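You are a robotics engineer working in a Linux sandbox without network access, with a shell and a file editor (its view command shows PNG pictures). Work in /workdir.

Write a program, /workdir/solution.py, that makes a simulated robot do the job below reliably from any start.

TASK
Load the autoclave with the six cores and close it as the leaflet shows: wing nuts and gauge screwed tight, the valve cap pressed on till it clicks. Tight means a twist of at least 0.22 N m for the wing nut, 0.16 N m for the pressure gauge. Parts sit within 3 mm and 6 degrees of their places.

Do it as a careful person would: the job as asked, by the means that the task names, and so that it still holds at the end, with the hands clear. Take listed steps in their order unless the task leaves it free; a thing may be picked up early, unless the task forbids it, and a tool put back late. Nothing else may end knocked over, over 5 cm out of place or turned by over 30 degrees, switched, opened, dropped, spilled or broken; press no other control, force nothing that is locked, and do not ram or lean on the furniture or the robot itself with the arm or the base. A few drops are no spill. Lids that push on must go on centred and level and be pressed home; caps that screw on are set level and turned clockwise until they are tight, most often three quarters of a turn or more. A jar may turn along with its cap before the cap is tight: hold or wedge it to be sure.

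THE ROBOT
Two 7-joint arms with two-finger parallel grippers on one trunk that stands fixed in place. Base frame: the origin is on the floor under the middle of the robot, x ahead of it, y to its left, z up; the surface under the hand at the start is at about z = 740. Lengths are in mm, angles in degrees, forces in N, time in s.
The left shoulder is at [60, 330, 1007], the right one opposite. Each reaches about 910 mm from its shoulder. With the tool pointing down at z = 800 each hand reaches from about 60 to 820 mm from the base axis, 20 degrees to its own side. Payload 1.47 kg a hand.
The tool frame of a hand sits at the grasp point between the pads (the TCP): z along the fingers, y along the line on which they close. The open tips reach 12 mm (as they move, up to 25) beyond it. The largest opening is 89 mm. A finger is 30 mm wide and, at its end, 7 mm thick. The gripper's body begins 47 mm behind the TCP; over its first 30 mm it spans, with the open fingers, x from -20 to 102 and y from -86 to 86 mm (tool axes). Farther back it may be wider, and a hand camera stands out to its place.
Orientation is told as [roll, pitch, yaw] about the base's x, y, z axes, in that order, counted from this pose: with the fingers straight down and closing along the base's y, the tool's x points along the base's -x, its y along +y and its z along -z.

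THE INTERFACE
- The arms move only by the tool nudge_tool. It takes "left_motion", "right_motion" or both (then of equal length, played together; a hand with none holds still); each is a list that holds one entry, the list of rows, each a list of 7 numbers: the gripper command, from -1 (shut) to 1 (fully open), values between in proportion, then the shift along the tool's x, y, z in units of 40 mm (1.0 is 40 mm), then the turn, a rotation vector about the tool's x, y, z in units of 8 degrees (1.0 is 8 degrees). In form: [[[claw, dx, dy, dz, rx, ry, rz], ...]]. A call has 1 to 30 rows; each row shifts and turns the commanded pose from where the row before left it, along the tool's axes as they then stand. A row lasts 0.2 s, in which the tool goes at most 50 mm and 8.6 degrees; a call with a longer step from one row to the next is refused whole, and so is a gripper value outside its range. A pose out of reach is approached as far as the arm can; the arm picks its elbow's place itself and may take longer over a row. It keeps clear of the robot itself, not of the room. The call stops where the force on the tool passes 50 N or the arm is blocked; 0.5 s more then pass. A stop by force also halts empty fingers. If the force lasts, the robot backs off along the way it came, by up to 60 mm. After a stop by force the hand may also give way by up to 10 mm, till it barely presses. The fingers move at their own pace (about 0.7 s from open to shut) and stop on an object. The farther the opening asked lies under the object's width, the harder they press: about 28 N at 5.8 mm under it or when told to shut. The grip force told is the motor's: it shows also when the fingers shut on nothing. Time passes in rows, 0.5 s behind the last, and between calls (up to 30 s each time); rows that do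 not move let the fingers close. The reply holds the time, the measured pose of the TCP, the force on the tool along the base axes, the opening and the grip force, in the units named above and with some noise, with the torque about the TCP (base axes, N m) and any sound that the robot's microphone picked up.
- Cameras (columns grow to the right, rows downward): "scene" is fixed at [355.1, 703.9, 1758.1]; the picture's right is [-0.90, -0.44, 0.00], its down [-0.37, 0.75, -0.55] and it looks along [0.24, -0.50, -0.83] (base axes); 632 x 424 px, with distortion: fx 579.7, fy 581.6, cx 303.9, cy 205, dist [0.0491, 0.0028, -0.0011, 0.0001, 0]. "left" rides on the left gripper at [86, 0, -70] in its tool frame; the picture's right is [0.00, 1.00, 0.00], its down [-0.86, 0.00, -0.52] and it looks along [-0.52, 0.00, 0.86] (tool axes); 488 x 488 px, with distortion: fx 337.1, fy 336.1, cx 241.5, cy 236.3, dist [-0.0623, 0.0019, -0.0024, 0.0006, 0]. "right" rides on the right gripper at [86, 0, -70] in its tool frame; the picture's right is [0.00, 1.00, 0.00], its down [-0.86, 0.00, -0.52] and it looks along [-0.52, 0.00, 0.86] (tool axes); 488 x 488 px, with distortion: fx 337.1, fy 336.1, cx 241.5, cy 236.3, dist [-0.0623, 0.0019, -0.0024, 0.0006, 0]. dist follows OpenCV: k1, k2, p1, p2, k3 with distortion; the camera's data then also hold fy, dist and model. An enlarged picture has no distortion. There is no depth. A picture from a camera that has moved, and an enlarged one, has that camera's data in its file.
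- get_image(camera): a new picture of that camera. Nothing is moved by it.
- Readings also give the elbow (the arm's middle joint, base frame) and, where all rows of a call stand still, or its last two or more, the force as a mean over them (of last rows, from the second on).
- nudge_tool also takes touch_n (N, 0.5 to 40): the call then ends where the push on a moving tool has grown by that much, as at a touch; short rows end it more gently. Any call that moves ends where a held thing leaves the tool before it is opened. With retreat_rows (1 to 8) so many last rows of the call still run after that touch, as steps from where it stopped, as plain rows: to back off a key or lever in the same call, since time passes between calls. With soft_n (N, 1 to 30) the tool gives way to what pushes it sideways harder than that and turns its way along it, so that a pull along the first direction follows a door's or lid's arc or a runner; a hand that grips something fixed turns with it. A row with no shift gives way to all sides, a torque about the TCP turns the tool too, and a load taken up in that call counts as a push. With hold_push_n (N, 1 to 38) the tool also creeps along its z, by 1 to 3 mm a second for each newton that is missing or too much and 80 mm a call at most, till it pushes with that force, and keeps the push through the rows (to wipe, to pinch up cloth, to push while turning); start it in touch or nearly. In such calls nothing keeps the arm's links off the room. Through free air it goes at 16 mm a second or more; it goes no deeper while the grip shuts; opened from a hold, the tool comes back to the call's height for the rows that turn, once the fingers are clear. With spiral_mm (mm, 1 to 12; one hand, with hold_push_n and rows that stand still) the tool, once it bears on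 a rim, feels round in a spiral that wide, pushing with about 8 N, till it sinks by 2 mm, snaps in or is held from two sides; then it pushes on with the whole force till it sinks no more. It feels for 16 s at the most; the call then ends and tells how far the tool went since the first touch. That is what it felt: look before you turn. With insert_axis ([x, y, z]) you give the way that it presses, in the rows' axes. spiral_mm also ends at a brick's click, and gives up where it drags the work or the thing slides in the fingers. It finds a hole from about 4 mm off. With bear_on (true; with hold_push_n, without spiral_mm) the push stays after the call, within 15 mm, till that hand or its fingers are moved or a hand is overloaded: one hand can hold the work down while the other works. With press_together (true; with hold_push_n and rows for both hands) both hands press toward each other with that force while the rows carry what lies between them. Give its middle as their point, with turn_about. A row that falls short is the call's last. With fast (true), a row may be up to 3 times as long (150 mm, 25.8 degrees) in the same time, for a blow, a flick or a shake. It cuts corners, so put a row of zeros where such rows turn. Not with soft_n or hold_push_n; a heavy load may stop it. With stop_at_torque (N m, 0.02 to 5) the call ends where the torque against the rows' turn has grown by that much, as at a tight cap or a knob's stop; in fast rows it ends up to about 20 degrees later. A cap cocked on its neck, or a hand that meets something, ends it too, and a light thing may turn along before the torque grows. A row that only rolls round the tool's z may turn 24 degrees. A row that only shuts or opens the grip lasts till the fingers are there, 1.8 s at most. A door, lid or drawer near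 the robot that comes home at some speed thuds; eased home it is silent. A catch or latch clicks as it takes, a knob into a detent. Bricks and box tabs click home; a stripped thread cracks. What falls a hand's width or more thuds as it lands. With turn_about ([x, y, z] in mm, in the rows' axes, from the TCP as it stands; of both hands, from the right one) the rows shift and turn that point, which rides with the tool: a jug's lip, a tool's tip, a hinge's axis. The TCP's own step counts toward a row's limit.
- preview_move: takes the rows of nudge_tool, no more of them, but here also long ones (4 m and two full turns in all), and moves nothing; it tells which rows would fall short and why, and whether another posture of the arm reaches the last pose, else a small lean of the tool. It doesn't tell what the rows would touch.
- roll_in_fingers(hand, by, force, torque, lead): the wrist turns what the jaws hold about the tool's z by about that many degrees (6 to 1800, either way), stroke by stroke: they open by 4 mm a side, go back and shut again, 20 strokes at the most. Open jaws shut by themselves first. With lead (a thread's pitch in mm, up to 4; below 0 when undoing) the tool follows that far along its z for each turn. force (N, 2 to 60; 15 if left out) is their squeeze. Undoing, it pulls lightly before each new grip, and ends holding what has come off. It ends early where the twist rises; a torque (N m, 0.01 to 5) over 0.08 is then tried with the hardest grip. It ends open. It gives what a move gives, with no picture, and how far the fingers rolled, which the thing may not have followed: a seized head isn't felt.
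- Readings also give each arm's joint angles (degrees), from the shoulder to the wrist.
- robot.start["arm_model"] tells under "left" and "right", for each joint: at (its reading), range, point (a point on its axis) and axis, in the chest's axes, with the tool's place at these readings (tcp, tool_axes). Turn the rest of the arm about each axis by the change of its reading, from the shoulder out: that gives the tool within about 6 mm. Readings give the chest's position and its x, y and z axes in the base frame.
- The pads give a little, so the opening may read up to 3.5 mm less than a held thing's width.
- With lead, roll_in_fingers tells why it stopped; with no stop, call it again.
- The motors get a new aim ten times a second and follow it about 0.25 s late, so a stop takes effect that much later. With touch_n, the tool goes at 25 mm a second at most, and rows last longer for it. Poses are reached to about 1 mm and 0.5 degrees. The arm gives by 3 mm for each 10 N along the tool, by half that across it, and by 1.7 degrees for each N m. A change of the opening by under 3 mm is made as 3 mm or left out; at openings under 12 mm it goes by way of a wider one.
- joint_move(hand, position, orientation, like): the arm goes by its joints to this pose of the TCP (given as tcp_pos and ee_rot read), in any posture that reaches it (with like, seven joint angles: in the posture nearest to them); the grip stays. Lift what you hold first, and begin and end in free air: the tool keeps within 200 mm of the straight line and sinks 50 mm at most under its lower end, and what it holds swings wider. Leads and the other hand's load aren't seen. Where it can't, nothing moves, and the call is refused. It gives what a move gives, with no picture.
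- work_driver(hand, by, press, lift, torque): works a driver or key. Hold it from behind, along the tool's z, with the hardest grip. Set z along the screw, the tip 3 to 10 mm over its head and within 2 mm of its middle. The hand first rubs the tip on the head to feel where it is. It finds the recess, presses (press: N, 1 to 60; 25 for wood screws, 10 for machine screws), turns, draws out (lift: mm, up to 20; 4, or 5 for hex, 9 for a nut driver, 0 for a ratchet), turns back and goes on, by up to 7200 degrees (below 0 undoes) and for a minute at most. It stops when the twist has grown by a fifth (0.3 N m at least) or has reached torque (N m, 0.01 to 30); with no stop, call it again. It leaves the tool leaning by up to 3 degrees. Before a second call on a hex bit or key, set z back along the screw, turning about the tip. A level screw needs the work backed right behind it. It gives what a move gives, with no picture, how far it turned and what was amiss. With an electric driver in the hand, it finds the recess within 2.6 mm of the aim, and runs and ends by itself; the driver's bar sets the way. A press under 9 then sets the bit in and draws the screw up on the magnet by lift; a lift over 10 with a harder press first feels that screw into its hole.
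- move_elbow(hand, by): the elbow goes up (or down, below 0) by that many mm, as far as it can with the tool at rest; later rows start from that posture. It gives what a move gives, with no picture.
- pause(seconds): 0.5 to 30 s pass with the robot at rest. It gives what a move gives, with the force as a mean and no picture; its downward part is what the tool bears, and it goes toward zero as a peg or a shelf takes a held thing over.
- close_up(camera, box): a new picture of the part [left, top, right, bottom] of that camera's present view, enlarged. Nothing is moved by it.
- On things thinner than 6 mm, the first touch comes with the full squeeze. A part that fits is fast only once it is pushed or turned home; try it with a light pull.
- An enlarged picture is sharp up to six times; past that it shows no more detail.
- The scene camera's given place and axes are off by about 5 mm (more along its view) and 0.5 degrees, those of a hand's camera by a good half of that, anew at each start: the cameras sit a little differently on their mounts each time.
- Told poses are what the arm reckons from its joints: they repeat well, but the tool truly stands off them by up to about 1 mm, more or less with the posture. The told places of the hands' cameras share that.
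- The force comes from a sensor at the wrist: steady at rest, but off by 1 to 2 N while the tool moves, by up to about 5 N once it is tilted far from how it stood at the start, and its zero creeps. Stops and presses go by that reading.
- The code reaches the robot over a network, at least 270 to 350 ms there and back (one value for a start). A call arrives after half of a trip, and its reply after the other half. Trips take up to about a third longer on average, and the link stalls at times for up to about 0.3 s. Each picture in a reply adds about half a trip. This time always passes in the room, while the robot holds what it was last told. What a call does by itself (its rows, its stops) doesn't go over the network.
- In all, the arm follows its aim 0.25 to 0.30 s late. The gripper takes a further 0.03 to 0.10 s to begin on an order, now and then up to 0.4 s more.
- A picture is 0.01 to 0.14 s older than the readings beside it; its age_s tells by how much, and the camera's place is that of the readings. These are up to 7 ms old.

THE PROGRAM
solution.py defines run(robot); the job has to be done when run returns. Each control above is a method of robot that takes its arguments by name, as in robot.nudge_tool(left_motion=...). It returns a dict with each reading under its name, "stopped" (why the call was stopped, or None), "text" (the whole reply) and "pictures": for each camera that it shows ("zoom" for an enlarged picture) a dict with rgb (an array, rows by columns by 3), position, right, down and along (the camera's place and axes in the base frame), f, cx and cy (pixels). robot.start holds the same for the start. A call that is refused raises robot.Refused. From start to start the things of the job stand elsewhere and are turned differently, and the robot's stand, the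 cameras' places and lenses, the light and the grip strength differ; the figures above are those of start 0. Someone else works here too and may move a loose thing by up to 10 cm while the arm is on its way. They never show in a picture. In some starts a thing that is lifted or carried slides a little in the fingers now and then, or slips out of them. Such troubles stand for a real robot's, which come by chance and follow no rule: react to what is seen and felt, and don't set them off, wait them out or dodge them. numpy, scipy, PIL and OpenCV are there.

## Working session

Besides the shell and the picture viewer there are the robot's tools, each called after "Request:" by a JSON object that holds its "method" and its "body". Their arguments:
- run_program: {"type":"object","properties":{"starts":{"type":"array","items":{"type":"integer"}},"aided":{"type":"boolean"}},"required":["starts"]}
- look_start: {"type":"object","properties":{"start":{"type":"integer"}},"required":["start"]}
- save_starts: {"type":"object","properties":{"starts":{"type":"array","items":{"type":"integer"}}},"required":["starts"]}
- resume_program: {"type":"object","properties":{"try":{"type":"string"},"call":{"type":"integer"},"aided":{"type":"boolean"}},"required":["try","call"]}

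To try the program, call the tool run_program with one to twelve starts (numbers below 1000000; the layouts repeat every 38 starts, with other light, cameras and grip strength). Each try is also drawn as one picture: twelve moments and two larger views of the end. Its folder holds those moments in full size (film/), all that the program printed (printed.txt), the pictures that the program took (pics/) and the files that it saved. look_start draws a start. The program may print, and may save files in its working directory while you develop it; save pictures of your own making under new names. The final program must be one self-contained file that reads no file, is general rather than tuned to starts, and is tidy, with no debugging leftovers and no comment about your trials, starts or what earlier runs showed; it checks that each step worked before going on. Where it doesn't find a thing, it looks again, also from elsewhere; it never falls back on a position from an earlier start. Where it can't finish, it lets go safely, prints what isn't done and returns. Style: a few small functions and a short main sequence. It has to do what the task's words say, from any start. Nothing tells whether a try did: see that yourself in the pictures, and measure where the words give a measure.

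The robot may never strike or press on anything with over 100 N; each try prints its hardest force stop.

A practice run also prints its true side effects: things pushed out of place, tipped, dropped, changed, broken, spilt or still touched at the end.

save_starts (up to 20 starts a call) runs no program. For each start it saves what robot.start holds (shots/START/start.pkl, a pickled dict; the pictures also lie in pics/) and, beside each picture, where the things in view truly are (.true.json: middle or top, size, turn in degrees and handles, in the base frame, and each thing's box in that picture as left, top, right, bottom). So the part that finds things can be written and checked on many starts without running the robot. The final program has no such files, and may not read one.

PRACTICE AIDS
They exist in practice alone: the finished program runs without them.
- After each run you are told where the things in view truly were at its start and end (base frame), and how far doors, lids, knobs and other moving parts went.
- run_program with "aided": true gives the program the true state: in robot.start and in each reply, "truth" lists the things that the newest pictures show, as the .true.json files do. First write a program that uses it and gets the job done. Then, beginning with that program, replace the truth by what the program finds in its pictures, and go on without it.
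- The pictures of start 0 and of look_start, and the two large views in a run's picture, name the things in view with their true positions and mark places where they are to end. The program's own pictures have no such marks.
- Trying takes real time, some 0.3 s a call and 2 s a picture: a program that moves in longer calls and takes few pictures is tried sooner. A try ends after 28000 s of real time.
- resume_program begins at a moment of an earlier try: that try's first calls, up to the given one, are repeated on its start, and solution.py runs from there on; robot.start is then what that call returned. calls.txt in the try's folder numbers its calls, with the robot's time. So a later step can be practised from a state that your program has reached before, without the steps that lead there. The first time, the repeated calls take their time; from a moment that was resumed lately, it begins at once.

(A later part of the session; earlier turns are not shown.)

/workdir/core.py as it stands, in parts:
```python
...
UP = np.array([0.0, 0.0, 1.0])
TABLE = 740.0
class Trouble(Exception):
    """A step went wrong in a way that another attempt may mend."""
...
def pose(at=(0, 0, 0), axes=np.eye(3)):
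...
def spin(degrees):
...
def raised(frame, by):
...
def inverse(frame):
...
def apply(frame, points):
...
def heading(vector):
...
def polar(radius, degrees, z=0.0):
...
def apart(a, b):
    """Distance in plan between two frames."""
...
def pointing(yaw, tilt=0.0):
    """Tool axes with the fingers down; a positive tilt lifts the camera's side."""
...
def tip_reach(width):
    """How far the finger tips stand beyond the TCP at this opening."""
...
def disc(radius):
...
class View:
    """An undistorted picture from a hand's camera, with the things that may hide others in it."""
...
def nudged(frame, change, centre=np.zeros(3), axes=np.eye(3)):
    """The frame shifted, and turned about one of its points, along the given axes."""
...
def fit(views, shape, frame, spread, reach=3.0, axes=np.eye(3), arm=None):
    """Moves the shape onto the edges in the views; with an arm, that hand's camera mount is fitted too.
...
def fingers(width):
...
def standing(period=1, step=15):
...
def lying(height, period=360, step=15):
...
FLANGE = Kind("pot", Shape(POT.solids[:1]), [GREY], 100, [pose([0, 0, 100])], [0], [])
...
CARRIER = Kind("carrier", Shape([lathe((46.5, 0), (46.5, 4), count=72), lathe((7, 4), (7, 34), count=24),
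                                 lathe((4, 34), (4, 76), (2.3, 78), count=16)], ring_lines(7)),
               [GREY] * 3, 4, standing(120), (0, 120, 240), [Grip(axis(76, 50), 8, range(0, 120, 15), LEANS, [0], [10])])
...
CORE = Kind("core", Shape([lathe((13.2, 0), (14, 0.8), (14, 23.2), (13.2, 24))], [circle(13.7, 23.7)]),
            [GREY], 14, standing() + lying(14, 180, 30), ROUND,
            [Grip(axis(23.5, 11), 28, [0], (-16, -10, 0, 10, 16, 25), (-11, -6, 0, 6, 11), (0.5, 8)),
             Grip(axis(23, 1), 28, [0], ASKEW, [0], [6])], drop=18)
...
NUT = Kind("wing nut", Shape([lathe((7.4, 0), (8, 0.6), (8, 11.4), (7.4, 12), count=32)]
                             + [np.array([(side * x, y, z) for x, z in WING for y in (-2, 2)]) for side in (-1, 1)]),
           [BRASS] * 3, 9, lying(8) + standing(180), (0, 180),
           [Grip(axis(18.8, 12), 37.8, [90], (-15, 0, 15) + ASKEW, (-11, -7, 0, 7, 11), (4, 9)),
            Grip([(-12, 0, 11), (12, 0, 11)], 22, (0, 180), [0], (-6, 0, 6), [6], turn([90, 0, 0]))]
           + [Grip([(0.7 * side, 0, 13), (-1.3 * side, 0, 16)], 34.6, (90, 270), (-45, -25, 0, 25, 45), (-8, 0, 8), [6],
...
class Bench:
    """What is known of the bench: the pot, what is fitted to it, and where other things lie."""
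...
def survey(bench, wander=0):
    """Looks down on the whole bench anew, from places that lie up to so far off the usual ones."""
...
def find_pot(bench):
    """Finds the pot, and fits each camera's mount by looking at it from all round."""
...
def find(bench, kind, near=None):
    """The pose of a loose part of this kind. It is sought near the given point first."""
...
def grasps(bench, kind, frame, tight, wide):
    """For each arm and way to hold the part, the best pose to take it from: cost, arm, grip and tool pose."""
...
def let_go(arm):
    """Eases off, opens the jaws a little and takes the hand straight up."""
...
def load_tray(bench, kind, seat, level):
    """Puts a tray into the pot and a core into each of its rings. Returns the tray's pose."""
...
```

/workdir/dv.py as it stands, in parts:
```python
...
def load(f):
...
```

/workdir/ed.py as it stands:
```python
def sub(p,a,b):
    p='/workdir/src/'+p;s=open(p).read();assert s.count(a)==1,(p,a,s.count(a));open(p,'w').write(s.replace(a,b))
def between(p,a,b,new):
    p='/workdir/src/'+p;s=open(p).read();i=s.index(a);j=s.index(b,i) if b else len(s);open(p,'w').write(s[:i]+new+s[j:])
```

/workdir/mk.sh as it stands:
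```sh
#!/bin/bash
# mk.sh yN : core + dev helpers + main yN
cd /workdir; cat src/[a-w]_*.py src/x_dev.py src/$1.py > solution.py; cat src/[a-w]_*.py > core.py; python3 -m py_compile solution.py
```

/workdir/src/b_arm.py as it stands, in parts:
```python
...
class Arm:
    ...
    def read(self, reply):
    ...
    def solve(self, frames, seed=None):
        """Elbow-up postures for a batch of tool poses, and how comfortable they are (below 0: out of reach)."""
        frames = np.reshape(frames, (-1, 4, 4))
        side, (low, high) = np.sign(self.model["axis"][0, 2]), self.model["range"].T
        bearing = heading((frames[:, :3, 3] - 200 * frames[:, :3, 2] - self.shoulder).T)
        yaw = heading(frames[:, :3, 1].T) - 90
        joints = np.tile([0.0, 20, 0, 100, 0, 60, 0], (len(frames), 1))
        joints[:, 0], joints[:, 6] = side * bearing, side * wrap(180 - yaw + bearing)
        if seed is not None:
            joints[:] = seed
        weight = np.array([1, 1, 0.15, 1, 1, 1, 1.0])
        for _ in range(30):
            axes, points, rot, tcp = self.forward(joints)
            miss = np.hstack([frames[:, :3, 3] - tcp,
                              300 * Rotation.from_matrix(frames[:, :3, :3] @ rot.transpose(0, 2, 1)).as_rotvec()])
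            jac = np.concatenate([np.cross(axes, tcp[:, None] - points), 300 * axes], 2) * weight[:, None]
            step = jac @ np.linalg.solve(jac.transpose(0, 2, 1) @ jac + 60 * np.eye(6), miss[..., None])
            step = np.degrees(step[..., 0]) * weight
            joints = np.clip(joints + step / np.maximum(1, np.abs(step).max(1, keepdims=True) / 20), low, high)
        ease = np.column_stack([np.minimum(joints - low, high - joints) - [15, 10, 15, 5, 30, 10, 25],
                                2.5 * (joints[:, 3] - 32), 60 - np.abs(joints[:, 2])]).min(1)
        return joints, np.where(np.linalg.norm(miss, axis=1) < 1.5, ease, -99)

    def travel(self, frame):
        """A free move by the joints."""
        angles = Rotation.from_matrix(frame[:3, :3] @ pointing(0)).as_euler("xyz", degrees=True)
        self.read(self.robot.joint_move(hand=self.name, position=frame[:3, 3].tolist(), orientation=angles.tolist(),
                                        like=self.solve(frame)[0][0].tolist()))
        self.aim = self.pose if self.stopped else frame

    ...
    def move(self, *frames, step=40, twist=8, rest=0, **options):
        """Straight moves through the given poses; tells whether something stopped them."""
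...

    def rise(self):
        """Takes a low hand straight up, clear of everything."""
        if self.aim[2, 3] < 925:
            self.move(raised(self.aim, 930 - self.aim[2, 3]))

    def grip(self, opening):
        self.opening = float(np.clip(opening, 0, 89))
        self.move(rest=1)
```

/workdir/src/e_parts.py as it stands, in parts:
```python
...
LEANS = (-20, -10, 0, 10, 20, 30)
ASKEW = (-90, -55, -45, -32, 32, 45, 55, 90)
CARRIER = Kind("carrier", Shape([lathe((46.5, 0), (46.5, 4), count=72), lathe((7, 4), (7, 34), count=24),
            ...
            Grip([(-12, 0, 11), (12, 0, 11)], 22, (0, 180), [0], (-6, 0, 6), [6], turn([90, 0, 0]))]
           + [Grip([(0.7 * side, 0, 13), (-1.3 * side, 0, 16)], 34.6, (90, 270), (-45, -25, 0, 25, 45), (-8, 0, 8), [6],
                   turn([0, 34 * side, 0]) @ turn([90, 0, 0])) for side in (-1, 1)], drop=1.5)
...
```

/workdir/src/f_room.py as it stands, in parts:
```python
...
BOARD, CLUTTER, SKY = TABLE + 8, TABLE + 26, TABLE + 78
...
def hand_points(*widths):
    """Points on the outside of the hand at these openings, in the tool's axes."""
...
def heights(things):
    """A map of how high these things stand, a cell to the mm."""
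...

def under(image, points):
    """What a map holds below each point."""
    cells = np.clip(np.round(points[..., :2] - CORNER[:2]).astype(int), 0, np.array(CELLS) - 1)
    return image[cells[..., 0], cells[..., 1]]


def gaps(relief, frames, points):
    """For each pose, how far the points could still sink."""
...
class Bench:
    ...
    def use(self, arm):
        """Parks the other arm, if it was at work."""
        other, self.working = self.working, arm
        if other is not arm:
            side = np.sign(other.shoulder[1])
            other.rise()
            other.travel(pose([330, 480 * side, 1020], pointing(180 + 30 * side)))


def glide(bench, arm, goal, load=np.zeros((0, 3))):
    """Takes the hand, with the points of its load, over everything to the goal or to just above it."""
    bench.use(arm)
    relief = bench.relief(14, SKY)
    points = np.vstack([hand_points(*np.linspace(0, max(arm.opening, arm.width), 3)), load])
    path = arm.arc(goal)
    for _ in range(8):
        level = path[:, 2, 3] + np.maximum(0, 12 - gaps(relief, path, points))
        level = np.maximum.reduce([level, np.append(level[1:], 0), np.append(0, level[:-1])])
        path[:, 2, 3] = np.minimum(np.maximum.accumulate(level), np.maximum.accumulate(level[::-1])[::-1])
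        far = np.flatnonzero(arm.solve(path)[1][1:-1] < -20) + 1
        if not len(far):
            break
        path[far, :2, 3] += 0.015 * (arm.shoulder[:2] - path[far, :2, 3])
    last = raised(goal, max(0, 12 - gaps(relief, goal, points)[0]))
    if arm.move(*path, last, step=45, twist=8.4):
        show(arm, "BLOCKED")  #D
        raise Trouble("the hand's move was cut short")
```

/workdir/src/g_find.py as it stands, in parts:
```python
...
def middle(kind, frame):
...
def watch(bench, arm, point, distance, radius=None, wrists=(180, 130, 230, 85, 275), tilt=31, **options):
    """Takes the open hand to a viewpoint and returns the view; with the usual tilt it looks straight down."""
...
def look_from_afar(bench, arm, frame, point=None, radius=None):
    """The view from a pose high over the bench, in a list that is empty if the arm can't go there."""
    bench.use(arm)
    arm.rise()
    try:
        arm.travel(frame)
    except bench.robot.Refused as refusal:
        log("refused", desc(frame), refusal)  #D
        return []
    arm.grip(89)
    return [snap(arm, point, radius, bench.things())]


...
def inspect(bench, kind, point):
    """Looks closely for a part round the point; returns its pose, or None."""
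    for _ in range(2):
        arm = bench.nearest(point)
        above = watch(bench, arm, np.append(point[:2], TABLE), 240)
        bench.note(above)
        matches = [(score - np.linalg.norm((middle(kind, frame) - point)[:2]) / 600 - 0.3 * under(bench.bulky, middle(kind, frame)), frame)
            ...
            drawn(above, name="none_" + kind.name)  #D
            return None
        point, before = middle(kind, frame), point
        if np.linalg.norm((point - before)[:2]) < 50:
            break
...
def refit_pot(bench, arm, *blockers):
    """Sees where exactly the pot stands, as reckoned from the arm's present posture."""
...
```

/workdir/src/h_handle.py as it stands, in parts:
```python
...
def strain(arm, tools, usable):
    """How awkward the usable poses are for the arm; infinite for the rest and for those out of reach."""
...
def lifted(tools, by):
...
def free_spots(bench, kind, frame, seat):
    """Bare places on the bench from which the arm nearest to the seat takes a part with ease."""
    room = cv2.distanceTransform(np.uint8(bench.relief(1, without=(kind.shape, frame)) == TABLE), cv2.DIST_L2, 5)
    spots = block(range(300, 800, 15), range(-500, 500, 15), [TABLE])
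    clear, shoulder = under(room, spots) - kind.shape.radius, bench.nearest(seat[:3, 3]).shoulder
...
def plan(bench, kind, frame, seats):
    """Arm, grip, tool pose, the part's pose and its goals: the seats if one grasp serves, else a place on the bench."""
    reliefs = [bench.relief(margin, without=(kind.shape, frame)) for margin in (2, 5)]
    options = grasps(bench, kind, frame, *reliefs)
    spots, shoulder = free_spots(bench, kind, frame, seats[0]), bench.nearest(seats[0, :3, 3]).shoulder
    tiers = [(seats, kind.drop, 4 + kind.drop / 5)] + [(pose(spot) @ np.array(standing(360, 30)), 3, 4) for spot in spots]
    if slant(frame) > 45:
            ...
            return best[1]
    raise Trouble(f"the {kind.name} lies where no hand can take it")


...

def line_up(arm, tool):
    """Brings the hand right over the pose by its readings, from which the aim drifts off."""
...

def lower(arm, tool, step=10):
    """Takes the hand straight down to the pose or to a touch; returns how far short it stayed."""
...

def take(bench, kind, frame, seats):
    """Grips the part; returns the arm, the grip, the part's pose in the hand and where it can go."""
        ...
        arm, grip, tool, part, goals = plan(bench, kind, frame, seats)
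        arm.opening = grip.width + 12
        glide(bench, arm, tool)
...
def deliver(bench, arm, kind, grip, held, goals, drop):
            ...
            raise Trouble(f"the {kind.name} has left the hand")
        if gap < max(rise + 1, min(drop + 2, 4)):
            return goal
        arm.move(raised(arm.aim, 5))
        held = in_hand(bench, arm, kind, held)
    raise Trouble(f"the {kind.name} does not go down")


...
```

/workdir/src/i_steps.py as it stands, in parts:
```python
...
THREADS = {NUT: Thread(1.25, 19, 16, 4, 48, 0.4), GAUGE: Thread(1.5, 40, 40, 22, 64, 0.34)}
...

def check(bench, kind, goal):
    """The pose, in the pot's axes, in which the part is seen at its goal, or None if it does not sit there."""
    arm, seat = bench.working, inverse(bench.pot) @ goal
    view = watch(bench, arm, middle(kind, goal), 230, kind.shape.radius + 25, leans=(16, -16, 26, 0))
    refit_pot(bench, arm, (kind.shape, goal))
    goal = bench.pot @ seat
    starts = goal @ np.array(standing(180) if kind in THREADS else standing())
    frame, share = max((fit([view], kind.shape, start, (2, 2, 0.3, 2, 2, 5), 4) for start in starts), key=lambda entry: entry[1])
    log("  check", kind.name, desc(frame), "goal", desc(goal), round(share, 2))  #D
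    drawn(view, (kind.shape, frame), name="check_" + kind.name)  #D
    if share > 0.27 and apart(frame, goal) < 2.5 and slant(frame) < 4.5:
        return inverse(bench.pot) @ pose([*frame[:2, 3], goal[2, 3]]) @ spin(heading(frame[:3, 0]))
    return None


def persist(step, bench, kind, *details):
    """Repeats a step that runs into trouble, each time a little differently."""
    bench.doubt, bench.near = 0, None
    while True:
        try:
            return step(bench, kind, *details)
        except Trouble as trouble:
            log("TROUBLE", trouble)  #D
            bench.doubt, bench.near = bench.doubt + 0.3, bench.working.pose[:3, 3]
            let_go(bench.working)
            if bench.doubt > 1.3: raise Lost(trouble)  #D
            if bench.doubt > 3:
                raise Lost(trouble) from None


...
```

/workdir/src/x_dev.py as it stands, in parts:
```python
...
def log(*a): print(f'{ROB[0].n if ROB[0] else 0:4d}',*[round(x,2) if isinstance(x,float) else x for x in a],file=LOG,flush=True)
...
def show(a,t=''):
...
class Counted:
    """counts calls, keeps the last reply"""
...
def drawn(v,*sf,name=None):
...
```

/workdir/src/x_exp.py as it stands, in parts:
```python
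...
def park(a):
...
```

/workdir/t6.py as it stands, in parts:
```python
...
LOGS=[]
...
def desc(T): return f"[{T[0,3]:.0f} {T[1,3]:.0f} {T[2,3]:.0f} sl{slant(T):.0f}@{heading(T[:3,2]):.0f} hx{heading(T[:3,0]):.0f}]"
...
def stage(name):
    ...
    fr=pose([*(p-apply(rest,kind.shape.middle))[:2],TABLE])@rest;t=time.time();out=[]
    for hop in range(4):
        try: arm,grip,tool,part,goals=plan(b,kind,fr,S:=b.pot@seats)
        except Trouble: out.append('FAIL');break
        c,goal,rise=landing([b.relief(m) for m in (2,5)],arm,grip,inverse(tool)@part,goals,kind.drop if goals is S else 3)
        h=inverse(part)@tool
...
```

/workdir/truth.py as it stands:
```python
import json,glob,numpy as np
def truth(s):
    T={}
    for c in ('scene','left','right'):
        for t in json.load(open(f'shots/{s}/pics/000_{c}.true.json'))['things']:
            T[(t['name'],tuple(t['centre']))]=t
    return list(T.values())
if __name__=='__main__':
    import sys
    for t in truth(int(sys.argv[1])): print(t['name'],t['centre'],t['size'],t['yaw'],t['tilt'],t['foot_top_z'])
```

View /workdir/v/a.png

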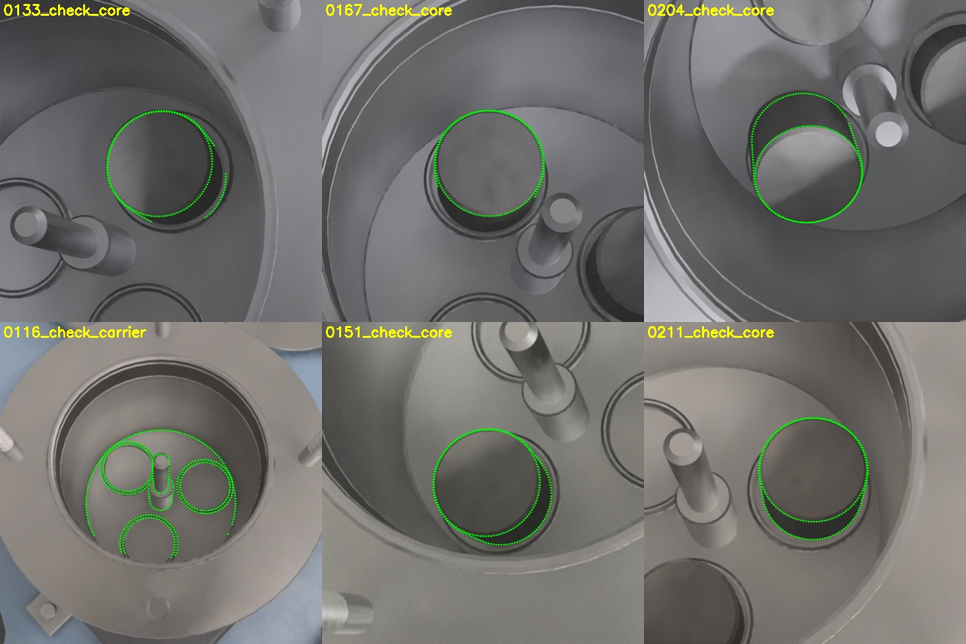

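```bash
cd /workdir && cat > /tmp/e3.py <<'EOF'
from ed import *
sub('b_arm.py','''2.5 * (joints[:, 3] - 32), 60 - np.abs(joints[:, 2])]).min(1)''','''2.5 * (joints[:, 3] - 32), 60 - np.abs(joints[:, 2]), 2 * (joints[:, 5] - 22)]).min(1)''')
between('b_arm.py','    def travel','        angles = Rotation.from_matrix(frame','''    def travel(self, frame):
        """A free move by the joints, high over everything."""
        if self.aim[2, 3] < 990:
            self.move(raised(self.aim, 1010 - self.aim[2, 3]))
''')
between('b_arm.py','    def rise','    def grip','''    def park(self):
        side = np.sign(self.shoulder[1])
        self.travel(pose([330, 480 * side, 1020], pointing(180 + 30 * side)))

''')
between('f_room.py','''            side = np.sign(other''','''

def glide''','''            other.park()
''')
sub('f_room.py','''    bench.use(arm)
    relief = bench.relief(14, SKY)
''','''    bench.use(arm)
    if np.abs(arm.joints - arm.solve(arm.pose)[0][0]).max() > 75:
        log("UNWIND", arm.joints, arm.solve(arm.pose))  #D
        arm.park()
    relief = bench.relief(14, SKY)
''')
sub('g_find.py','''    arm.rise()
''','')
sub('f_room.py','''        show(arm, "BLOCKED")  #D''','''        show(arm, f"BLOCKED {arm.joints}")  #D''')
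# drop from the best place
sub('h_handle.py','''        if gap < max(rise + 1, min(drop + 2, 4)):
            return goal
''','''        if gap < max(rise + 1, min(drop + 2, 4)):
            if gap > 6:
                arm.move(raised(arm.aim, 1))
                line_up(arm, tool, 6)
            return goal
''')
between('h_handle.py','def line_up','def lower','''def line_up(arm, tool, tries=2):
    """Brings the hand right over the pose by its readings, from which the aim drifts off."""
    for _ in range(tries):
        log("    off", arm.pose[:3, 3] - tool[:3, 3])  #D
        arm.aim = arm.pose
        arm.move(raised(tool, max(0, arm.pose[2, 3] - tool[2, 3])))
        if apart(arm.pose, tool) < 0.5:
            break
    log("    off end", arm.pose[:3, 3] - tool[:3, 3])  #D


''')
sub('h_handle.py','''    raise Trouble(f"the {kind.name} lies where no hand can take it")
''','''    return None
''')
sub('h_handle.py','''a place on the bench."""
    reliefs''','''a place on the bench.

    None if no hand can take the part as it lies.
    """
    reliefs''')
between('h_handle.py','def take','''        arm.opening = grip.width + 12''','''def rake(bench, kind, frame):
    """Pushes a part toward open bench with the shut fingers."""
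    centre, size, hand = middle(kind, frame), kind.shape.radius, hand_points(0)
    others = bench.relief(3, without=(kind.shape, frame))
    itself, room = cv2.dilate(heights([(kind.shape, frame)]), disc(4)), clearance(others)
    wrists = np.array([pose(centre, pointing(yaw, tilt)) for yaw in range(0, 360, 30) for tilt in (-30, -15, 0, 15, 30, 45)])
    wrists = lifted(wrists, apply(frame, kind.shape.corners)[:, 2].min() + 3 - TABLE - gaps(heights([]), wrists, hand))
    options = []
    for way in polar(1, range(0, 360, 20)):
        reach = np.einsum("nij,pj,i->np", wrists[:, :3, :3], hand[hand[:, 2] > 10], way).max(1)
        strokes = np.array([[pose((by - size - 8 - ahead) * way) @ wrist for wrist, ahead in zip(wrists, reach)] for by in (0, 20, 40, 60)])
        free = np.all([gaps(others, tools, hand) > 0 for tools in strokes] + [gaps(itself, strokes[0], hand) > 0], axis=0)
        path = centre + np.outer([15, 30, 45], way)
        merit = np.minimum(under(room, path), size + 25).sum() / 30 + 2 * bench.doubt * bench.dice.random()
        for arm in bench.arms:
            cost = strain(arm, strokes[0], free) + strain(arm, strokes[-1], free) + np.linalg.norm(path[-1] - arm.shoulder) / 40 - merit
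            options.append((cost.min(), arm, strokes[:, cost.argmin()]))
    cost, arm, stroke = min(options, key=lambda option: option[0])
    log("rake", kind.name, round(cost, 2), arm.name, desc(stroke[0]), desc(stroke[-1]))  #D
    if np.isfinite(cost):
        arm.opening = 0
        glide(bench, arm, stroke[0])
        if lower(arm, stroke[0]) < 3:
            arm.move(stroke[-1], step=5, touch_n=8)


def take(bench, kind, frame, seats):
    """Grips the part; returns the arm, the grip, the part's pose in the hand and where it can go."""
    for _ in range(3):
        choice = plan(bench, kind, frame, seats)
        if choice is None:
            rake(bench, kind, frame)
            raise Trouble(f"the {kind.name} lies where no hand can take it")
        arm, grip, tool, part, goals = choice
''')
sub('h_handle.py','''    room = cv2.distanceTransform(np.uint8(bench.relief(1, without=(kind.shape, frame)) == TABLE), cv2.DIST_L2, 5)
''','''    room = clearance(bench.relief(1, without=(kind.shape, frame)))
''')
sub('f_room.py','''def under(''','''def clearance(relief):
    """A map of how far it is to the nearest thing that stands on the bench."""
    return cv2.distanceTransform(np.uint8(relief == TABLE), cv2.DIST_L2, 5)


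def under(''')
between('i_steps.py','def check','def persist','''def check(bench, kind, goal):
    """The pose, in the pot's axes, in which the part is seen at its goal, or None if it does not sit there."""
    arm, seat = bench.working, inverse(bench.pot) @ goal
    for leans, wrists in (((16, -16, 26, 0), (180, 130, 230)), ((-14, 5, 14), (100, 260, 140, 220))):
        view = watch(bench, arm, middle(kind, goal), 230, kind.shape.radius + 40 * (kind is CORE) + 15, wrists, leans=leans)
        refit_pot(bench, arm, (kind.shape, goal))
        goal = bench.pot @ seat
        starts = goal @ np.array(standing(180) if kind in THREADS else standing())
        frame, share = max((fit([view], kind.shape, start, (2, 2, 0.03, 0.05, 0.05, 5), 4) for start in starts), key=lambda entry: entry[1])
        log("  check", kind.name, desc(frame), "goal", desc(goal), round(share, 2))  #D
        drawn(view, (kind.shape, frame), name="check_" + kind.name)  #D
        if kind is CORE:
            refit_tray(bench, view, frame)
        if share > 0.4 and apart(frame, goal) < 3.2:
            return inverse(bench.pot) @ pose([*frame[:2, 3], goal[2, 3]]) @ spin(heading(frame[:3, 0]))
    return None


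def refit_tray(bench, view, core):
    """Follows the tray that was put in last, which a core may have nudged."""
    shape, seat = [entry for entry in bench.fitted if entry[0] is not CORE.shape][-1]
    view.blockers = [entry for entry in view.blockers if entry[0] is not shape] + [(CORE.shape, core)]
    frame, share = fit([view], shape, bench.pot @ seat, (1, 1, 0.03, 0.05, 0.05, 2), 2)
    log("  tray", desc(seat), "->", desc(inverse(bench.pot) @ frame), round(share, 2), "core in tray", apply(inverse(frame), core[:3, 3]))  #D
    if share > 0.5:
        seat[:] = inverse(bench.pot) @ frame


''')
EOF
python3 /tmp/e3.py && ./mk.sh y10 && python3 - <<'EOF'
import re
s=open('/workdir/t6.py').read()
s=s.replace("""        try: arm,grip,tool,part,goals=plan(b,kind,fr,S:=b.pot@seats)
        except Trouble: out.append('FAIL');break
""","""        ch=plan(b,kind,fr,S:=b.pot@seats)
        if ch is None:
            core.glide=lambda *a:None;core.lower=lambda *a:9
            rake(b,kind,fr);L=LOGS[-1];out.append('RAKE %s %s'%(L[2],L[3][0]))
            if not np.isfinite(L[2]): out.append('FAIL');break
            a,c=[np.array(x[1:].split()[:3],float) for x in L[4:6]];fr=pose((c-a)*.75)@spin(0)@fr;out[-1]+=f' {c-a} {L[4]}';continue
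        arm,grip,tool,part,goals=ch
""").replace("for hop in range(4)","for hop in range(6)")
open('/workdir/t6.py','w').write(s)
EOF
(python3 t6.py nut 250 1 > /tmp/a.txt &) ; python3 t6.py gauge 150 > /tmp/b.txt; sleep 45; for f in a b; do echo == $f $(wc -l < /tmp/$f.txt) relays $(grep -c '|' /tmp/$f.txt); grep -E "FAIL|LOOP|RAKE|\|.*\|" /tmp/$f.txt; done
```

```text
== a 250 relays 43
[647. 109.] [799. 105.] 773 RAKE 20.14 l [-10. -59.   0.] [808 157 771 sl150@-60 hx-60] | RAKE inf l | FAIL 1s
[647.   9.] [764.  27.] 767 RAKE inf l | FAIL 1s
[647. 109.] [ 864. -279.] 806 RAKE 16.93 r [-10. -59.   0.] [871 -240 771 sl150@30 hx30] | r g2 c1.9 t45/45 r-1 | r g0 c1.2 t35/55 r-3 2s
[647.   9.] [793.  21.] 795 RAKE 19.85 l [ 11. -59.   0.] [783 74 771 sl150@-60 hx-60] | RAKE inf l | FAIL 1s
[597. -41.] [483. -65.] 500 RAKE 12.24 r [ 10. -59.   0.] [475 -16 771 sl150@-30 hx150] | RAKE 12.27 r [-10.  60.   0.] [500 -163 771 sl150@90 hx-90] | RAKE 12.25 r [ 10. -59.   0.] [475 -15 771 sl150@-30 hx150] | RAKE 12.28 r [-10.  59.   0.] [500 -162 771 sl150@90 hx-90] | RAKE 12.25 r [ 10. -59.   0.] [475 -15 771 sl150@-30 hx150] | RAKE 12.28 r [-10.  59.   0.] [500 -162 771 sl150@90 hx-90] | LOOP 3s
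[497. -91.] [609. -60.] 612 RAKE 15.6 r [-11.  59.   0.] [618 -110 771 sl150@150 hx-30] | RAKE 15.57 l [-10.  60.   0.] [606 -49 771 sl135@-90 hx-90] | r g0 c-0.0 t0/0 r-3 | l g0 c1.2 t35/55 r-3 2s
== b 150 relays 17
[647. 109.] [ 753. -100.] 730 RAKE 12.48 r [-57.  20.   0.] [808 -120 770 sl165@-0 hx-0] | r g0 c0.5 t0/0 r-1 | r g0 c1.4 t35/55 r-3 3s
[647. 109.] [ 874. -246.] 819 RAKE 15.75 r [-10.  59.   0.] [884 -304 771 sl150@-0 hx-0] | RAKE 15.76 r [-10.  59.   0.] [877 -259 771 sl150@-0 hx-0] | RAKE 15.76 r [ 11. -59.   0.] [849 -101 771 sl150@30 hx30] | RAKE 15.78 r [-11.  59.   0.] [878 -259 771 sl150@-0 hx-0] | RAKE 15.76 r [ 11. -59.   0.] [849 -101 771 sl150@30 hx30] | RAKE 15.78 r [-11.  59.   0.] [878 -259 771 sl150@-0 hx-0] | LOOP 9s
[647. -41.] [ 821. -488.] 778 RAKE 14.48 r [-11. -59.   0.] [832 -430 770 sl165@-0 hx-0] | RAKE 14.62 r [-30. -52.   0.] [841 -484 771 sl150@30 hx30] | RAKE 14.14 r [-10.  59.   0.] [800 -625 771 sl150@-60 hx-60] | RAKE 13.29 r [-57. -21.   0.] [834 -508 771 sl150@30 hx30] | r g2 c0.5 t0/0 r-1 | r g1 c1.4 t35/57 r-3 7s
[647.  59.] [791. 136.] 757 RAKE 14.41 l [-11.  60.   0.] [801 82 771 sl150@-60 hx-60] | RAKE 12.84 l [-30.  52.   0.] [812 130 770 sl165@-30 hx-30] | l g0 c0.5 t0/0 r-1 | l g1 c1.4 t35/57 r-3 4s
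[597. -91.] [ 789. -429.] 736 RAKE 12.74 r [-46. -38.   0.] [834 -392 770 sl165@-0 hx-0] | r g3 c0.5 t0/0 r-1 | r g1 c1.4 t35/57 r-3 3s
[647.   9.] [ 873. -425.] 819 RAKE 15.77 r [-10. -59.   0.] [883 -368 771 sl150@-0 hx-0] | RAKE 15.8 r [-11. -59.   0.] [876 -412 771 sl150@-0 hx-0] | RAKE 15.76 r [10. 59.  0.] [848 -570 771 sl150@-30 hx-30] | RAKE 15.78 r [-10. -59.   0.] [875 -412 771 sl150@-0 hx-0] | RAKE 15.76 r [10. 59.  0.] [848 -570 771 sl150@-30 hx-30] | RAKE 15.78 r [-10. -59.   0.] [875 -412 771 sl150@-0 hx-0] | LOOP 9s
[647. 109.] [807. -89.] 785 RAKE 14.84 r [-30. -52.   0.] [831 -47 771 sl135@60 hx60] | r g4 c1.8 t45/55 r-3 2s
[647.   9.] [796. -98.] 772 RAKE 16.18 r [-57. -21.   0.] [845 -80 771 sl135@60 hx60] | r g2 c0.5 t0/0 r-1 | r g0 c1.4 t35/55 r-3 2s
[547. -91.] [774. -23.] 778 RAKE 14.25 r [-11. -59.   0.] [784 31 771 sl150@60 hx-120] | RAKE 13.45 r [-57.  21.   0.] [821 -87 771 sl150@60 hx-120] | r g4 c1.6 t35/62 r-3 3s
[647. -91.] [ 866. -329.] 806 RAKE 15.33 r [-11. -60.   0.] [876 -274 771 sl150@30 hx30] | RAKE 15.11 r [-10.  59.   0.] [867 -428 771 sl150@-30 hx-30] | RAKE 14.94 r [-30. -52.   0.] [878 -282 771 sl150@30 hx-150] | RAKE 13.84 r [-46. -39.   0.] [869 -334 771 sl150@30 hx30] | RAKE 12.71 r [-46. -39.   0.] [838 -360 770 sl165@-0 hx-0] | r g4 c0.5 t0/0 r-1 | LOOP 8s
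```

```bash
cd /workdir && python3 - <<'EOF'
from ed import *
sub('e_parts.py','ASKEW = (-90, -55, -45, -32, 32, 45, 55, 90)','ASKEW = tuple(side * tilt for side in (-1, 1) for tilt in (32, 45, 55, 70, 90, 110, 125, 140))')
sub('e_parts.py','(-45, -25, 0, 25, 45)','(-55, -40, -22, 0, 22, 40, 55)')
EOF
./mk.sh y10; (python3 t6.py nut 250 1 > /tmp/a.txt &) ; python3 t6.py gauge 150 > /tmp/b.txt; sleep 30; for f in a b; do echo == $f $(wc -l < /tmp/$f.txt) relays $(grep -c '|' /tmp/$f.txt); grep -E "FAIL|LOOP|RAKE|\|.*\|" /tmp/$f.txt | sed 's/\[[-0-9]* [-0-9]* 77[^]]*\]//g'; done
```

```text
== a 239 relays 37
[647. 109.] [799. 105.] 773 RAKE 20.14 l [-10. -59.   0.]  | RAKE inf l | FAIL 1s
[647. -41.] [809. -22.] 810 RAKE 18.04 l [10. 59.  0.]  | l g3 c2.6 t22/22 r-1 | l g0 c1.2 t35/55 r-3 3s
[647.   9.] [764.  27.] 767 RAKE inf l | FAIL 1s
[647.   9.] [793.  21.] 795 RAKE 19.85 l [ 11. -59.   0.]  | RAKE inf l | FAIL 1s
[597. -41.] [483. -65.] 500 RAKE 12.24 r [ 10. -59.   0.]  | RAKE 12.27 r [-10.  60.   0.]  | RAKE 12.25 r [ 10. -59.   0.]  | RAKE 12.28 r [-10.  59.   0.]  | RAKE 12.25 r [ 10. -59.   0.]  | RAKE 12.28 r [-10.  59.   0.]  | LOOP 3s
== b 150 relays 17
```

```bash
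cd /workdir && python3 - <<'EOF'
from truth import truth
import numpy as np,json,pickle,cv2
import core
from core import *
from dv import load
# pot from the scene picture: try grid places by the flange's edge share
class FA: mount=np.eye(4);tint=None;width=88;pose=pose([0,0,5000])
im=np.full((700,900,3),255,np.uint8)
for s in range(20):
    st=pickle.load(open(f'shots/{s}/start.pkl','rb'));v=View(st['pictures']['scene'],FA())
    c=[(fit([v],FLANGE.shape,pose([x,y,840]),(5,5,.1,.1,.1,1),12)[1],x,y) for x in (497,547,597,647) for y in (-91,-41,9,59,109)]
    sc,px,py=max(c);out=[]
    for t in truth(s):
        x,y=t['centre'][:2];dx,dy=x-px,y-py;r=min(np.hypot(x-60,y-330),np.hypot(x-60,y+330))
        if (abs(dx)<150 and abs(dy)<150) or (dx>85 and abs(dy)<110) or r>770: out.append(f"{t['name'].split()[-1]}({dx:.0f},{dy:.0f},r{r:.0f})")
    print(s,px,py,round(sc,2),' '.join(out))
EOF
```

```text
0 547 59 0.81 core(-119,135,r392) core(217,4,r753) nut(-121,-107,r462)
1 647 -41 0.83 carrier(-134,-31,r521) core(125,23,r777) core(20,126,r655) nut(-146,149,r494)
2 647 9 0.68 carrier(-51,143,r565)
3 547 109 0.52 carrier(199,-6,r723) shelf(-37,104,r465) core(-144,11,r402) seal(119,144,r611) nut(-86,-23,r469) nut(-54,-78,r526)
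4 597 9 0.91 carrier(137,121,r703) nut(28,-122,r605)
5 497 -91 0.93 carrier(145,113,r658)
6 647 109 0.35 carrier(5,61,r613) core(-111,142,r483) core(153,-30,r781) core(130,-93,r783)
7 547 -41 0.84 carrier(68,142,r600) core(177,19,r732) nut(-113,-23,r459)
8 497 -41 0.95 nut(-105,14,r449)
9 497 -91 0.69 lid(143,-96,r597)
10 547 -41 0.72 
11 647 -41 0.94 shelf(-76,143,r560) core(-139,50,r551) lid(189,-117,r795)
12 547 9 0.68 core(-62,136,r464) core(-133,85,r425) core(188,9,r744) nut(108,54,r652)
13 597 -41 0.89 nut(-60,-125,r504)
14 597 9 0.62 carrier(100,78,r682) core(-124,119,r460) core(-113,31,r514) core(4,51,r605)
15 647 59 0.87 core(-146,19,r508)
16 647 59 0.91 carrier(140,115,r744) washer(-69,-131,r579)
17 547 9 0.89 carrier(196,3,r753)
18 647 109 0.68 core(-143,127,r454) washer(-111,-140,r562)
19 647 -41 0.52 core(-136,-33,r519) core(-72,125,r571)
```

```bash
cd /workdir && cat > t7.py <<'EOF'
import sys;sys.argv=['','nut','0'];exec(open('t6.py').read())
for pot,p in (((647,109),(799,105)),((647,9),(764,27)),((647,9),(793,21)),((597,-41),(483,-65)),((497,-41),(392,-27)),((547,9),(655,63)),((647,-41),(772,-18))):
    b=Bench(Rb);b.ground[:]=TABLE;b.pot=pose([*pot,840]);kind,F,seats=stage('nut');b.fitted=[(k.shape,f) for k,f in F];o=''
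    for yaw in range(0,360,15):
        rest=spin(yaw)@lying(8)[0];fr=pose([*(np.array(p)-apply(rest,kind.shape.middle)[:2]),TABLE])@rest
        G=grasps(b,kind,fr,*[b.relief(m) for m in (2,5)]);o+=str(kind.grips.index(G[0][2])) if G else '.'
    print(pot,p,o)
EOF
python3 t7.py
```

```text
(647, 109) (799, 105) ....33......2...........
(647, 9) (764, 27) ........................
(647, 9) (793, 21) ...0.3.........0........
(597, -41) (483, -65) 122222003333122222000333
(497, -41) (392, -27) ...2200.33.....2200333..
(547, 9) (655, 63) ........................
(647, -41) (772, -18) ........................
```

```bash
cd /workdir && cat > t7.py <<'EOF'
import sys;sys.argv=['','nut','0'];exec(open('t6.py').read())
core.glide=lambda *a:None;core.lower=lambda *a:9
for pot,p in (((647,109),(799,105)),((647,9),(764,27)),((647,9),(793,21)),((597,-41),(483,-65)),((497,-41),(392,-27)),((547,9),(655,63)),((547,9),(660,9)),((647,-41),(772,-18))):
  for yaw in (0,60,135):
    b=Bench(Rb);b.ground[:]=TABLE;b.pot=pose([*pot,840]);kind,F,seats=stage('nut');b.fitted=[(k.shape,f) for k,f in F];o=''
    rest=spin(yaw)@lying(8)[0];fr=pose([*(np.array(p)-apply(rest,kind.shape.middle)[:2]),TABLE])@rest
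    for hop in range(4):
        if plan(b,kind,fr,b.pot@seats): o+=' OK';break
        rake(b,kind,fr);L=LOGS[-1]
        if not np.isfinite(L[2]): o+=' FAIL';break
        a,c=[np.array(x[1:].split()[:3],float) for x in L[4:6]];fr=pose((c-a)*.75)@fr;o+=f' {L[3][0]}{(c-a)[:2]}{L[4].split()[3]}'
    print(pot,p,yaw,o)
EOF
python3 t7.py
```

```text
(647, 109) (799, 105) 0  l[-10. -59.]sl150@-60 FAIL
(647, 109) (799, 105) 60  OK
(647, 109) (799, 105) 135  l[-10. -59.]sl150@-60 FAIL
(647, 9) (764, 27) 0  FAIL
(647, 9) (764, 27) 60  FAIL
(647, 9) (764, 27) 135  FAIL
(647, 9) (793, 21) 0  l[ 10. -60.]sl150@-60 FAIL
(647, 9) (793, 21) 60  l[ 10. -60.]sl150@-60 FAIL
(647, 9) (793, 21) 135  l[ 10. -60.]sl150@-60 FAIL
(597, -41) (483, -65) 0  OK
(597, -41) (483, -65) 60  OK
(597, -41) (483, -65) 135  OK
(497, -41) (392, -27) 0  r[ 11. -59.]sl135@-60 FAIL
(497, -41) (392, -27) 60  OK
(497, -41) (392, -27) 135  OK
(547, 9) (655, 63) 0  l[ 11. -59.]sl135@-90 OK
(547, 9) (655, 63) 60  OK
(547, 9) (655, 63) 135  l[ 11. -59.]sl135@-90 OK
(547, 9) (660, 9) 0  l[-10. -60.]sl165@-150 FAIL
(547, 9) (660, 9) 60  OK
(547, 9) (660, 9) 135  OK
(647, -41) (772, -18) 0  FAIL
(647, -41) (772, -18) 60  FAIL
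(647, -41) (772, -18) 135  FAIL
```

```bash
cd /workdir && cat > /tmp/e4.py <<'EOF'
from ed import *
between('h_handle.py','def rake','def take','''def drag(bench, kind, frame):
    """Draws a part toward open bench under the edge of the shut finger tips."""
    highest = max((apply(frame, solid) for solid in kind.shape.solids), key=lambda solid: solid[:, 2].max())
    top, hand = np.append(highest.mean(0)[:2], highest[:, 2].max()), hand_points(0)
    relief, room = bench.relief(3, without=(kind.shape, frame)), clearance(bench.relief(1, without=(kind.shape, frame)))
    tools = np.array([pose(top, pointing(yaw, tilt)) @ pose([15 * np.sign(tilt), 0, -tip_reach(0)]) @ pose([-30 * np.sign(tilt), 0, 0]) @ pose([30 * np.sign(tilt) * FLIP, 0, 0])
                      for yaw in range(0, 360, 20) for tilt in (-45, -25, 0, 25, 45, 60)])
    options = []
    for way, arm in product(polar(75, range(0, 360, 20)), bench.arms):
        free = np.all([gaps(relief, pose(share * way) @ tools, hand) > -2 for share in (0, 0.3, 0.6, 1)], axis=0)
        space = np.minimum(under(room, top + np.outer([0.2, 0.5, 1], way)), 90)
        cost = strain(arm, tools, free) + strain(arm, pose(way) @ tools, free) + np.linalg.norm(top + way - arm.shoulder) / 60
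        cost += 2 * bench.doubt * bench.dice.random() - space.sum() / 30 + 9 * (space.min() < 8)
        options.append((cost.min(), arm, tools[cost.argmin()], way))
    cost, arm, tool, way = min(options, key=lambda option: option[0])
    log("drag", kind.name, round(cost, 2), arm.name, desc(tool), way)  #D
    if np.isfinite(cost):
        arm.opening = 0
        glide(bench, arm, tool)
        if lower(arm, raised(tool, -6)) < 9:
            show(arm, "  on it")  #D
            arm.move(pose(way) @ arm.aim, step=5, hold_push_n=6, insert_axis=(-arm.aim[2, :3]).tolist())
            show(arm, "  dragged")  #D


''')
s=open('/workdir/src/h_handle.py').read()
s=s.replace(''' @ pose([15 * np.sign(tilt), 0, -tip_reach(0)]) @ pose([-30 * np.sign(tilt), 0, 0]) @ pose([30 * np.sign(tilt) * FLIP, 0, 0])''',''' @ pose([15 * np.sign(tilt), 0, -tip_reach(0)])''').replace('rake(bench','drag(bench')
open('/workdir/src/h_handle.py','w').write(s)
EOF
python3 /tmp/e4.py; ./mk.sh y10; sed -i 's/rake(b,/drag(b,/; s/a,c=\[np.array(x\[1:\].split()\[:3\],float) for x in L\[4:6\]\]/a,c=np.zeros(3),L[5]/' t6.py t7.py; python3 -c "
from core import *
for t in (-25,25): T=pose([0,0,0],pointing(0,t))@pose([15*np.sign(t),0,-tip_reach(0)]);print(t,apply(T,hand_points(0))[:,2].min())"; python3 t7.py
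```

```text
-25 0.0
25 0.0
(647, 109) (799, 105) 0  l[13.02361333 73.86058148]sl155@-60 OK
(647, 109) (799, 105) 60  OK
(647, 109) (799, 105) 135  l[13.02361333 73.86058148]sl155@-60 OK
(647, 9) (764, 27) 0  FAIL
(647, 9) (764, 27) 60  FAIL
(647, 9) (764, 27) 135  FAIL
(647, 9) (793, 21) 0  l[37.5        64.95190528]sl135@-60 OK
(647, 9) (793, 21) 60  l[13.02361333 73.86058148]sl155@-60 OK
(647, 9) (793, 21) 135  l[13.02361333 73.86058148]sl135@-80 OK
(597, -41) (483, -65) 0  OK
(597, -41) (483, -65) 60  OK
(597, -41) (483, -65) 135  OK
(497, -41) (392, -27) 0  r[-70.47694656 -25.65151075]sl135@0 OK
(497, -41) (392, -27) 60  OK
(497, -41) (392, -27) 135  OK
(547, 9) (655, 63) 0  l[57.45333323 48.20907073]sl155@-120 OK
(547, 9) (655, 63) 60  OK
(547, 9) (655, 63) 135  l[57.45333323 48.20907073]sl155@-120 OK
(547, 9) (660, 9) 0  l[57.45333323 48.20907073]sl120@-100 OK
(547, 9) (660, 9) 60  OK
(547, 9) (660, 9) 135  OK
(647, -41) (772, -18) 0  l[13.02361333 73.86058148]sl135@-80 OK
(647, -41) (772, -18) 60  l[37.5        64.95190528]sl120@-80 OK
(647, -41) (772, -18) 135  l[37.5        64.95190528]sl120@-80 l[37.5        64.95190528]sl155@-20 OK
```

```bash
cd /workdir && cat > src/y10.py <<'EOF'


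def run(robot):
    robot=Counted(robot);bench=Bench(robot)
    try:
        find_pot(bench)
        for near in (bench.pot[:3,3]+([108,54,0] if bench.pot[1,3]>0 else [-113,-23,0]),np.array([600,-350,740.])):
          try:
            f=find(bench,NUT,near);drag(bench,NUT,f);let_go(bench.working);find(bench,NUT,bench.working.pose[:3,3])
          except Trouble as t: log('TROUBLE',t);let_go(bench.working)
        survey(bench)
        carrier = load_tray(bench, CARRIER, pose(-80 * UP), 4)
    except Lost as e:
        log('LOST',e);print('LOST',e)
EOF
./mk.sh y10
```

```text
(no output)
```

Request:
{"method": "run_program", "body": {"starts": [12,7]}}

```text
start 12: the program ran to its end; ended at 527 s after 304 calls; force stops 0; side effects: none; picture: runs/032_start12/film.png
truly, at the start (base frame, mm): lower carrier middle [656.0, 174.0, 779.0], turned -7.0 degrees; core shelf middle [477.0, 250.0, 754.0], turned 116.0 degrees; concrete core middle [500.0, 381.0, 752.0], turned 27.0 degrees; concrete core middle [485.0, 145.0, 752.0], turned -154.0 degrees; concrete core middle [414.0, 94.0, 752.0], turned -132.0 degrees; concrete core middle [429.0, 422.0, 752.0], turned -124.0 degrees; concrete core middle [735.0, 18.0, 752.0], turned -101.0 degrees; concrete core middle [367.0, 286.0, 752.0], turned -55.0 degrees; red seal middle [647.0, 376.0, 744.0], turned 95.0 degrees; autoclave lid middle [713.0, -170.0, 760.0], turned 69.0 degrees; thick washer middle [375.0, -143.0, 757.0], turned -98.0 degrees; thick washer middle [368.0, -193.0, 757.0], turned -98.0 degrees; thick washer middle [361.0, -242.0, 757.0], turned -98.0 degrees; thick washer middle [354.0, -292.0, 757.0], turned -98.0 degrees; wing nut middle [655.0, 63.0, 748.0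], turned 30.0 degrees; wing nut middle [582.0, -177.0, 748.0], turned 77.0 degrees
truly, at the end (base frame, mm): lower carrier middle [548.0, 9.0, 799.0], turned 31.0 degrees; core shelf middle [477.0, 250.0, 754.0], turned 116.0 degrees; concrete core middle [536.0, -15.0, 776.0], turned 172.0 degrees; concrete core middle [534.0, 33.0, 776.0], turned 37.0 degrees; concrete core middle [576.0, 9.0, 776.0], turned -56.0 degrees; concrete core middle [429.0, 422.0, 752.0], turned -124.0 degrees; concrete core middle [735.0, 18.0, 752.0], turned -101.0 degrees; concrete core middle [367.0, 286.0, 752.0], turned -55.0 degrees; red seal middle [647.0, 376.0, 744.0], turned 95.0 degrees; autoclave lid middle [713.0, -170.0, 760.0], turned 69.0 degrees; thick washer middle [375.0, -143.0, 757.0], turned -98.0 degrees; thick washer middle [368.0, -193.0, 757.0], turned -98.0 degrees; thick washer middle [361.0, -242.0, 757.0], turned -98.0 degrees; thick washer middle [354.0, -292.0, 757.0], turned -98.0 degrees; wing nut middle [686.0, 74.0, 748.0], turned 29.0 degrees; wing nut middle [582.0, -177.0, 748.0], turned 77.0 degrees

start 7: the program ran to its end; ended at 555 s after 312 calls; force stops 0; side effects: none; picture: runs/032_start7/film.png
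truly, at the start (base frame, mm): lower carrier middle [615.0, 101.0, 779.0], turned 125.0 degrees; core shelf middle [415.0, 121.0, 754.0], turned 0.0 degrees; concrete core middle [357.0, 328.0, 752.0], turned 113.0 degrees; concrete core middle [366.0, -27.0, 752.0], turned -26.0 degrees; concrete core middle [724.0, -22.0, 752.0], turned -98.0 degrees; concrete core middle [511.0, 209.0, 752.0], turned -94.0 degrees; concrete core middle [737.0, 140.0, 752.0], turned 23.0 degrees; concrete core middle [578.0, 248.0, 752.0], turned 90.0 degrees; red seal middle [694.0, 325.0, 744.0], turned -94.0 degrees; autoclave lid middle [596.0, -253.0, 760.0], turned -12.0 degrees; thick washer middle [358.0, -189.0, 757.0], turned -88.0 degrees; thick washer middle [360.0, -239.0, 757.0], turned -88.0 degrees; thick washer middle [362.0, -289.0, 757.0], turned -88.0 degrees; thick washer middle [364.0, -339.0, 757.0], turned -88.0 degrees; wing nut middle [434.0, -64.0, 748.0], turned -107.0 degrees; wing nut middle [629.0, -502.0, 748.0], turned -177.0 degrees
truly, at the end (base frame, mm): lower carrier middle [549.0, -40.0, 799.0], turned 149.0 degrees; core shelf middle [415.0, 121.0, 754.0], turned 0.0 degrees; concrete core middle [578.0, -41.0, 776.0], turned 10.0 degrees; concrete core middle [366.0, -27.0, 752.0], turned -26.0 degrees; concrete core middle [724.0, -22.0, 752.0], turned -98.0 degrees; concrete core middle [535.0, -16.0, 776.0], turned -10.0 degrees; concrete core middle [535.0, -63.0, 776.0], turned -134.0 degrees; concrete core middle [578.0, 248.0, 752.0], turned 90.0 degrees; red seal middle [694.0, 325.0, 744.0], turned -94.0 degrees; autoclave lid middle [596.0, -253.0, 760.0], turned -12.0 degrees; thick washer middle [358.0, -189.0, 757.0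], turned -88.0 degrees; thick washer middle [360.0, -239.0, 757.0], turned -88.0 degrees; thick washer middle [362.0, -289.0, 757.0], turned -88.0 degrees; thick washer middle [364.0, -339.0, 757.0], turned -88.0 degrees; wing nut middle [367.0, -87.0, 748.0], turned -110.0 degrees; wing nut middle [629.0, -502.0, 748.0], turned -177.0 degrees
```

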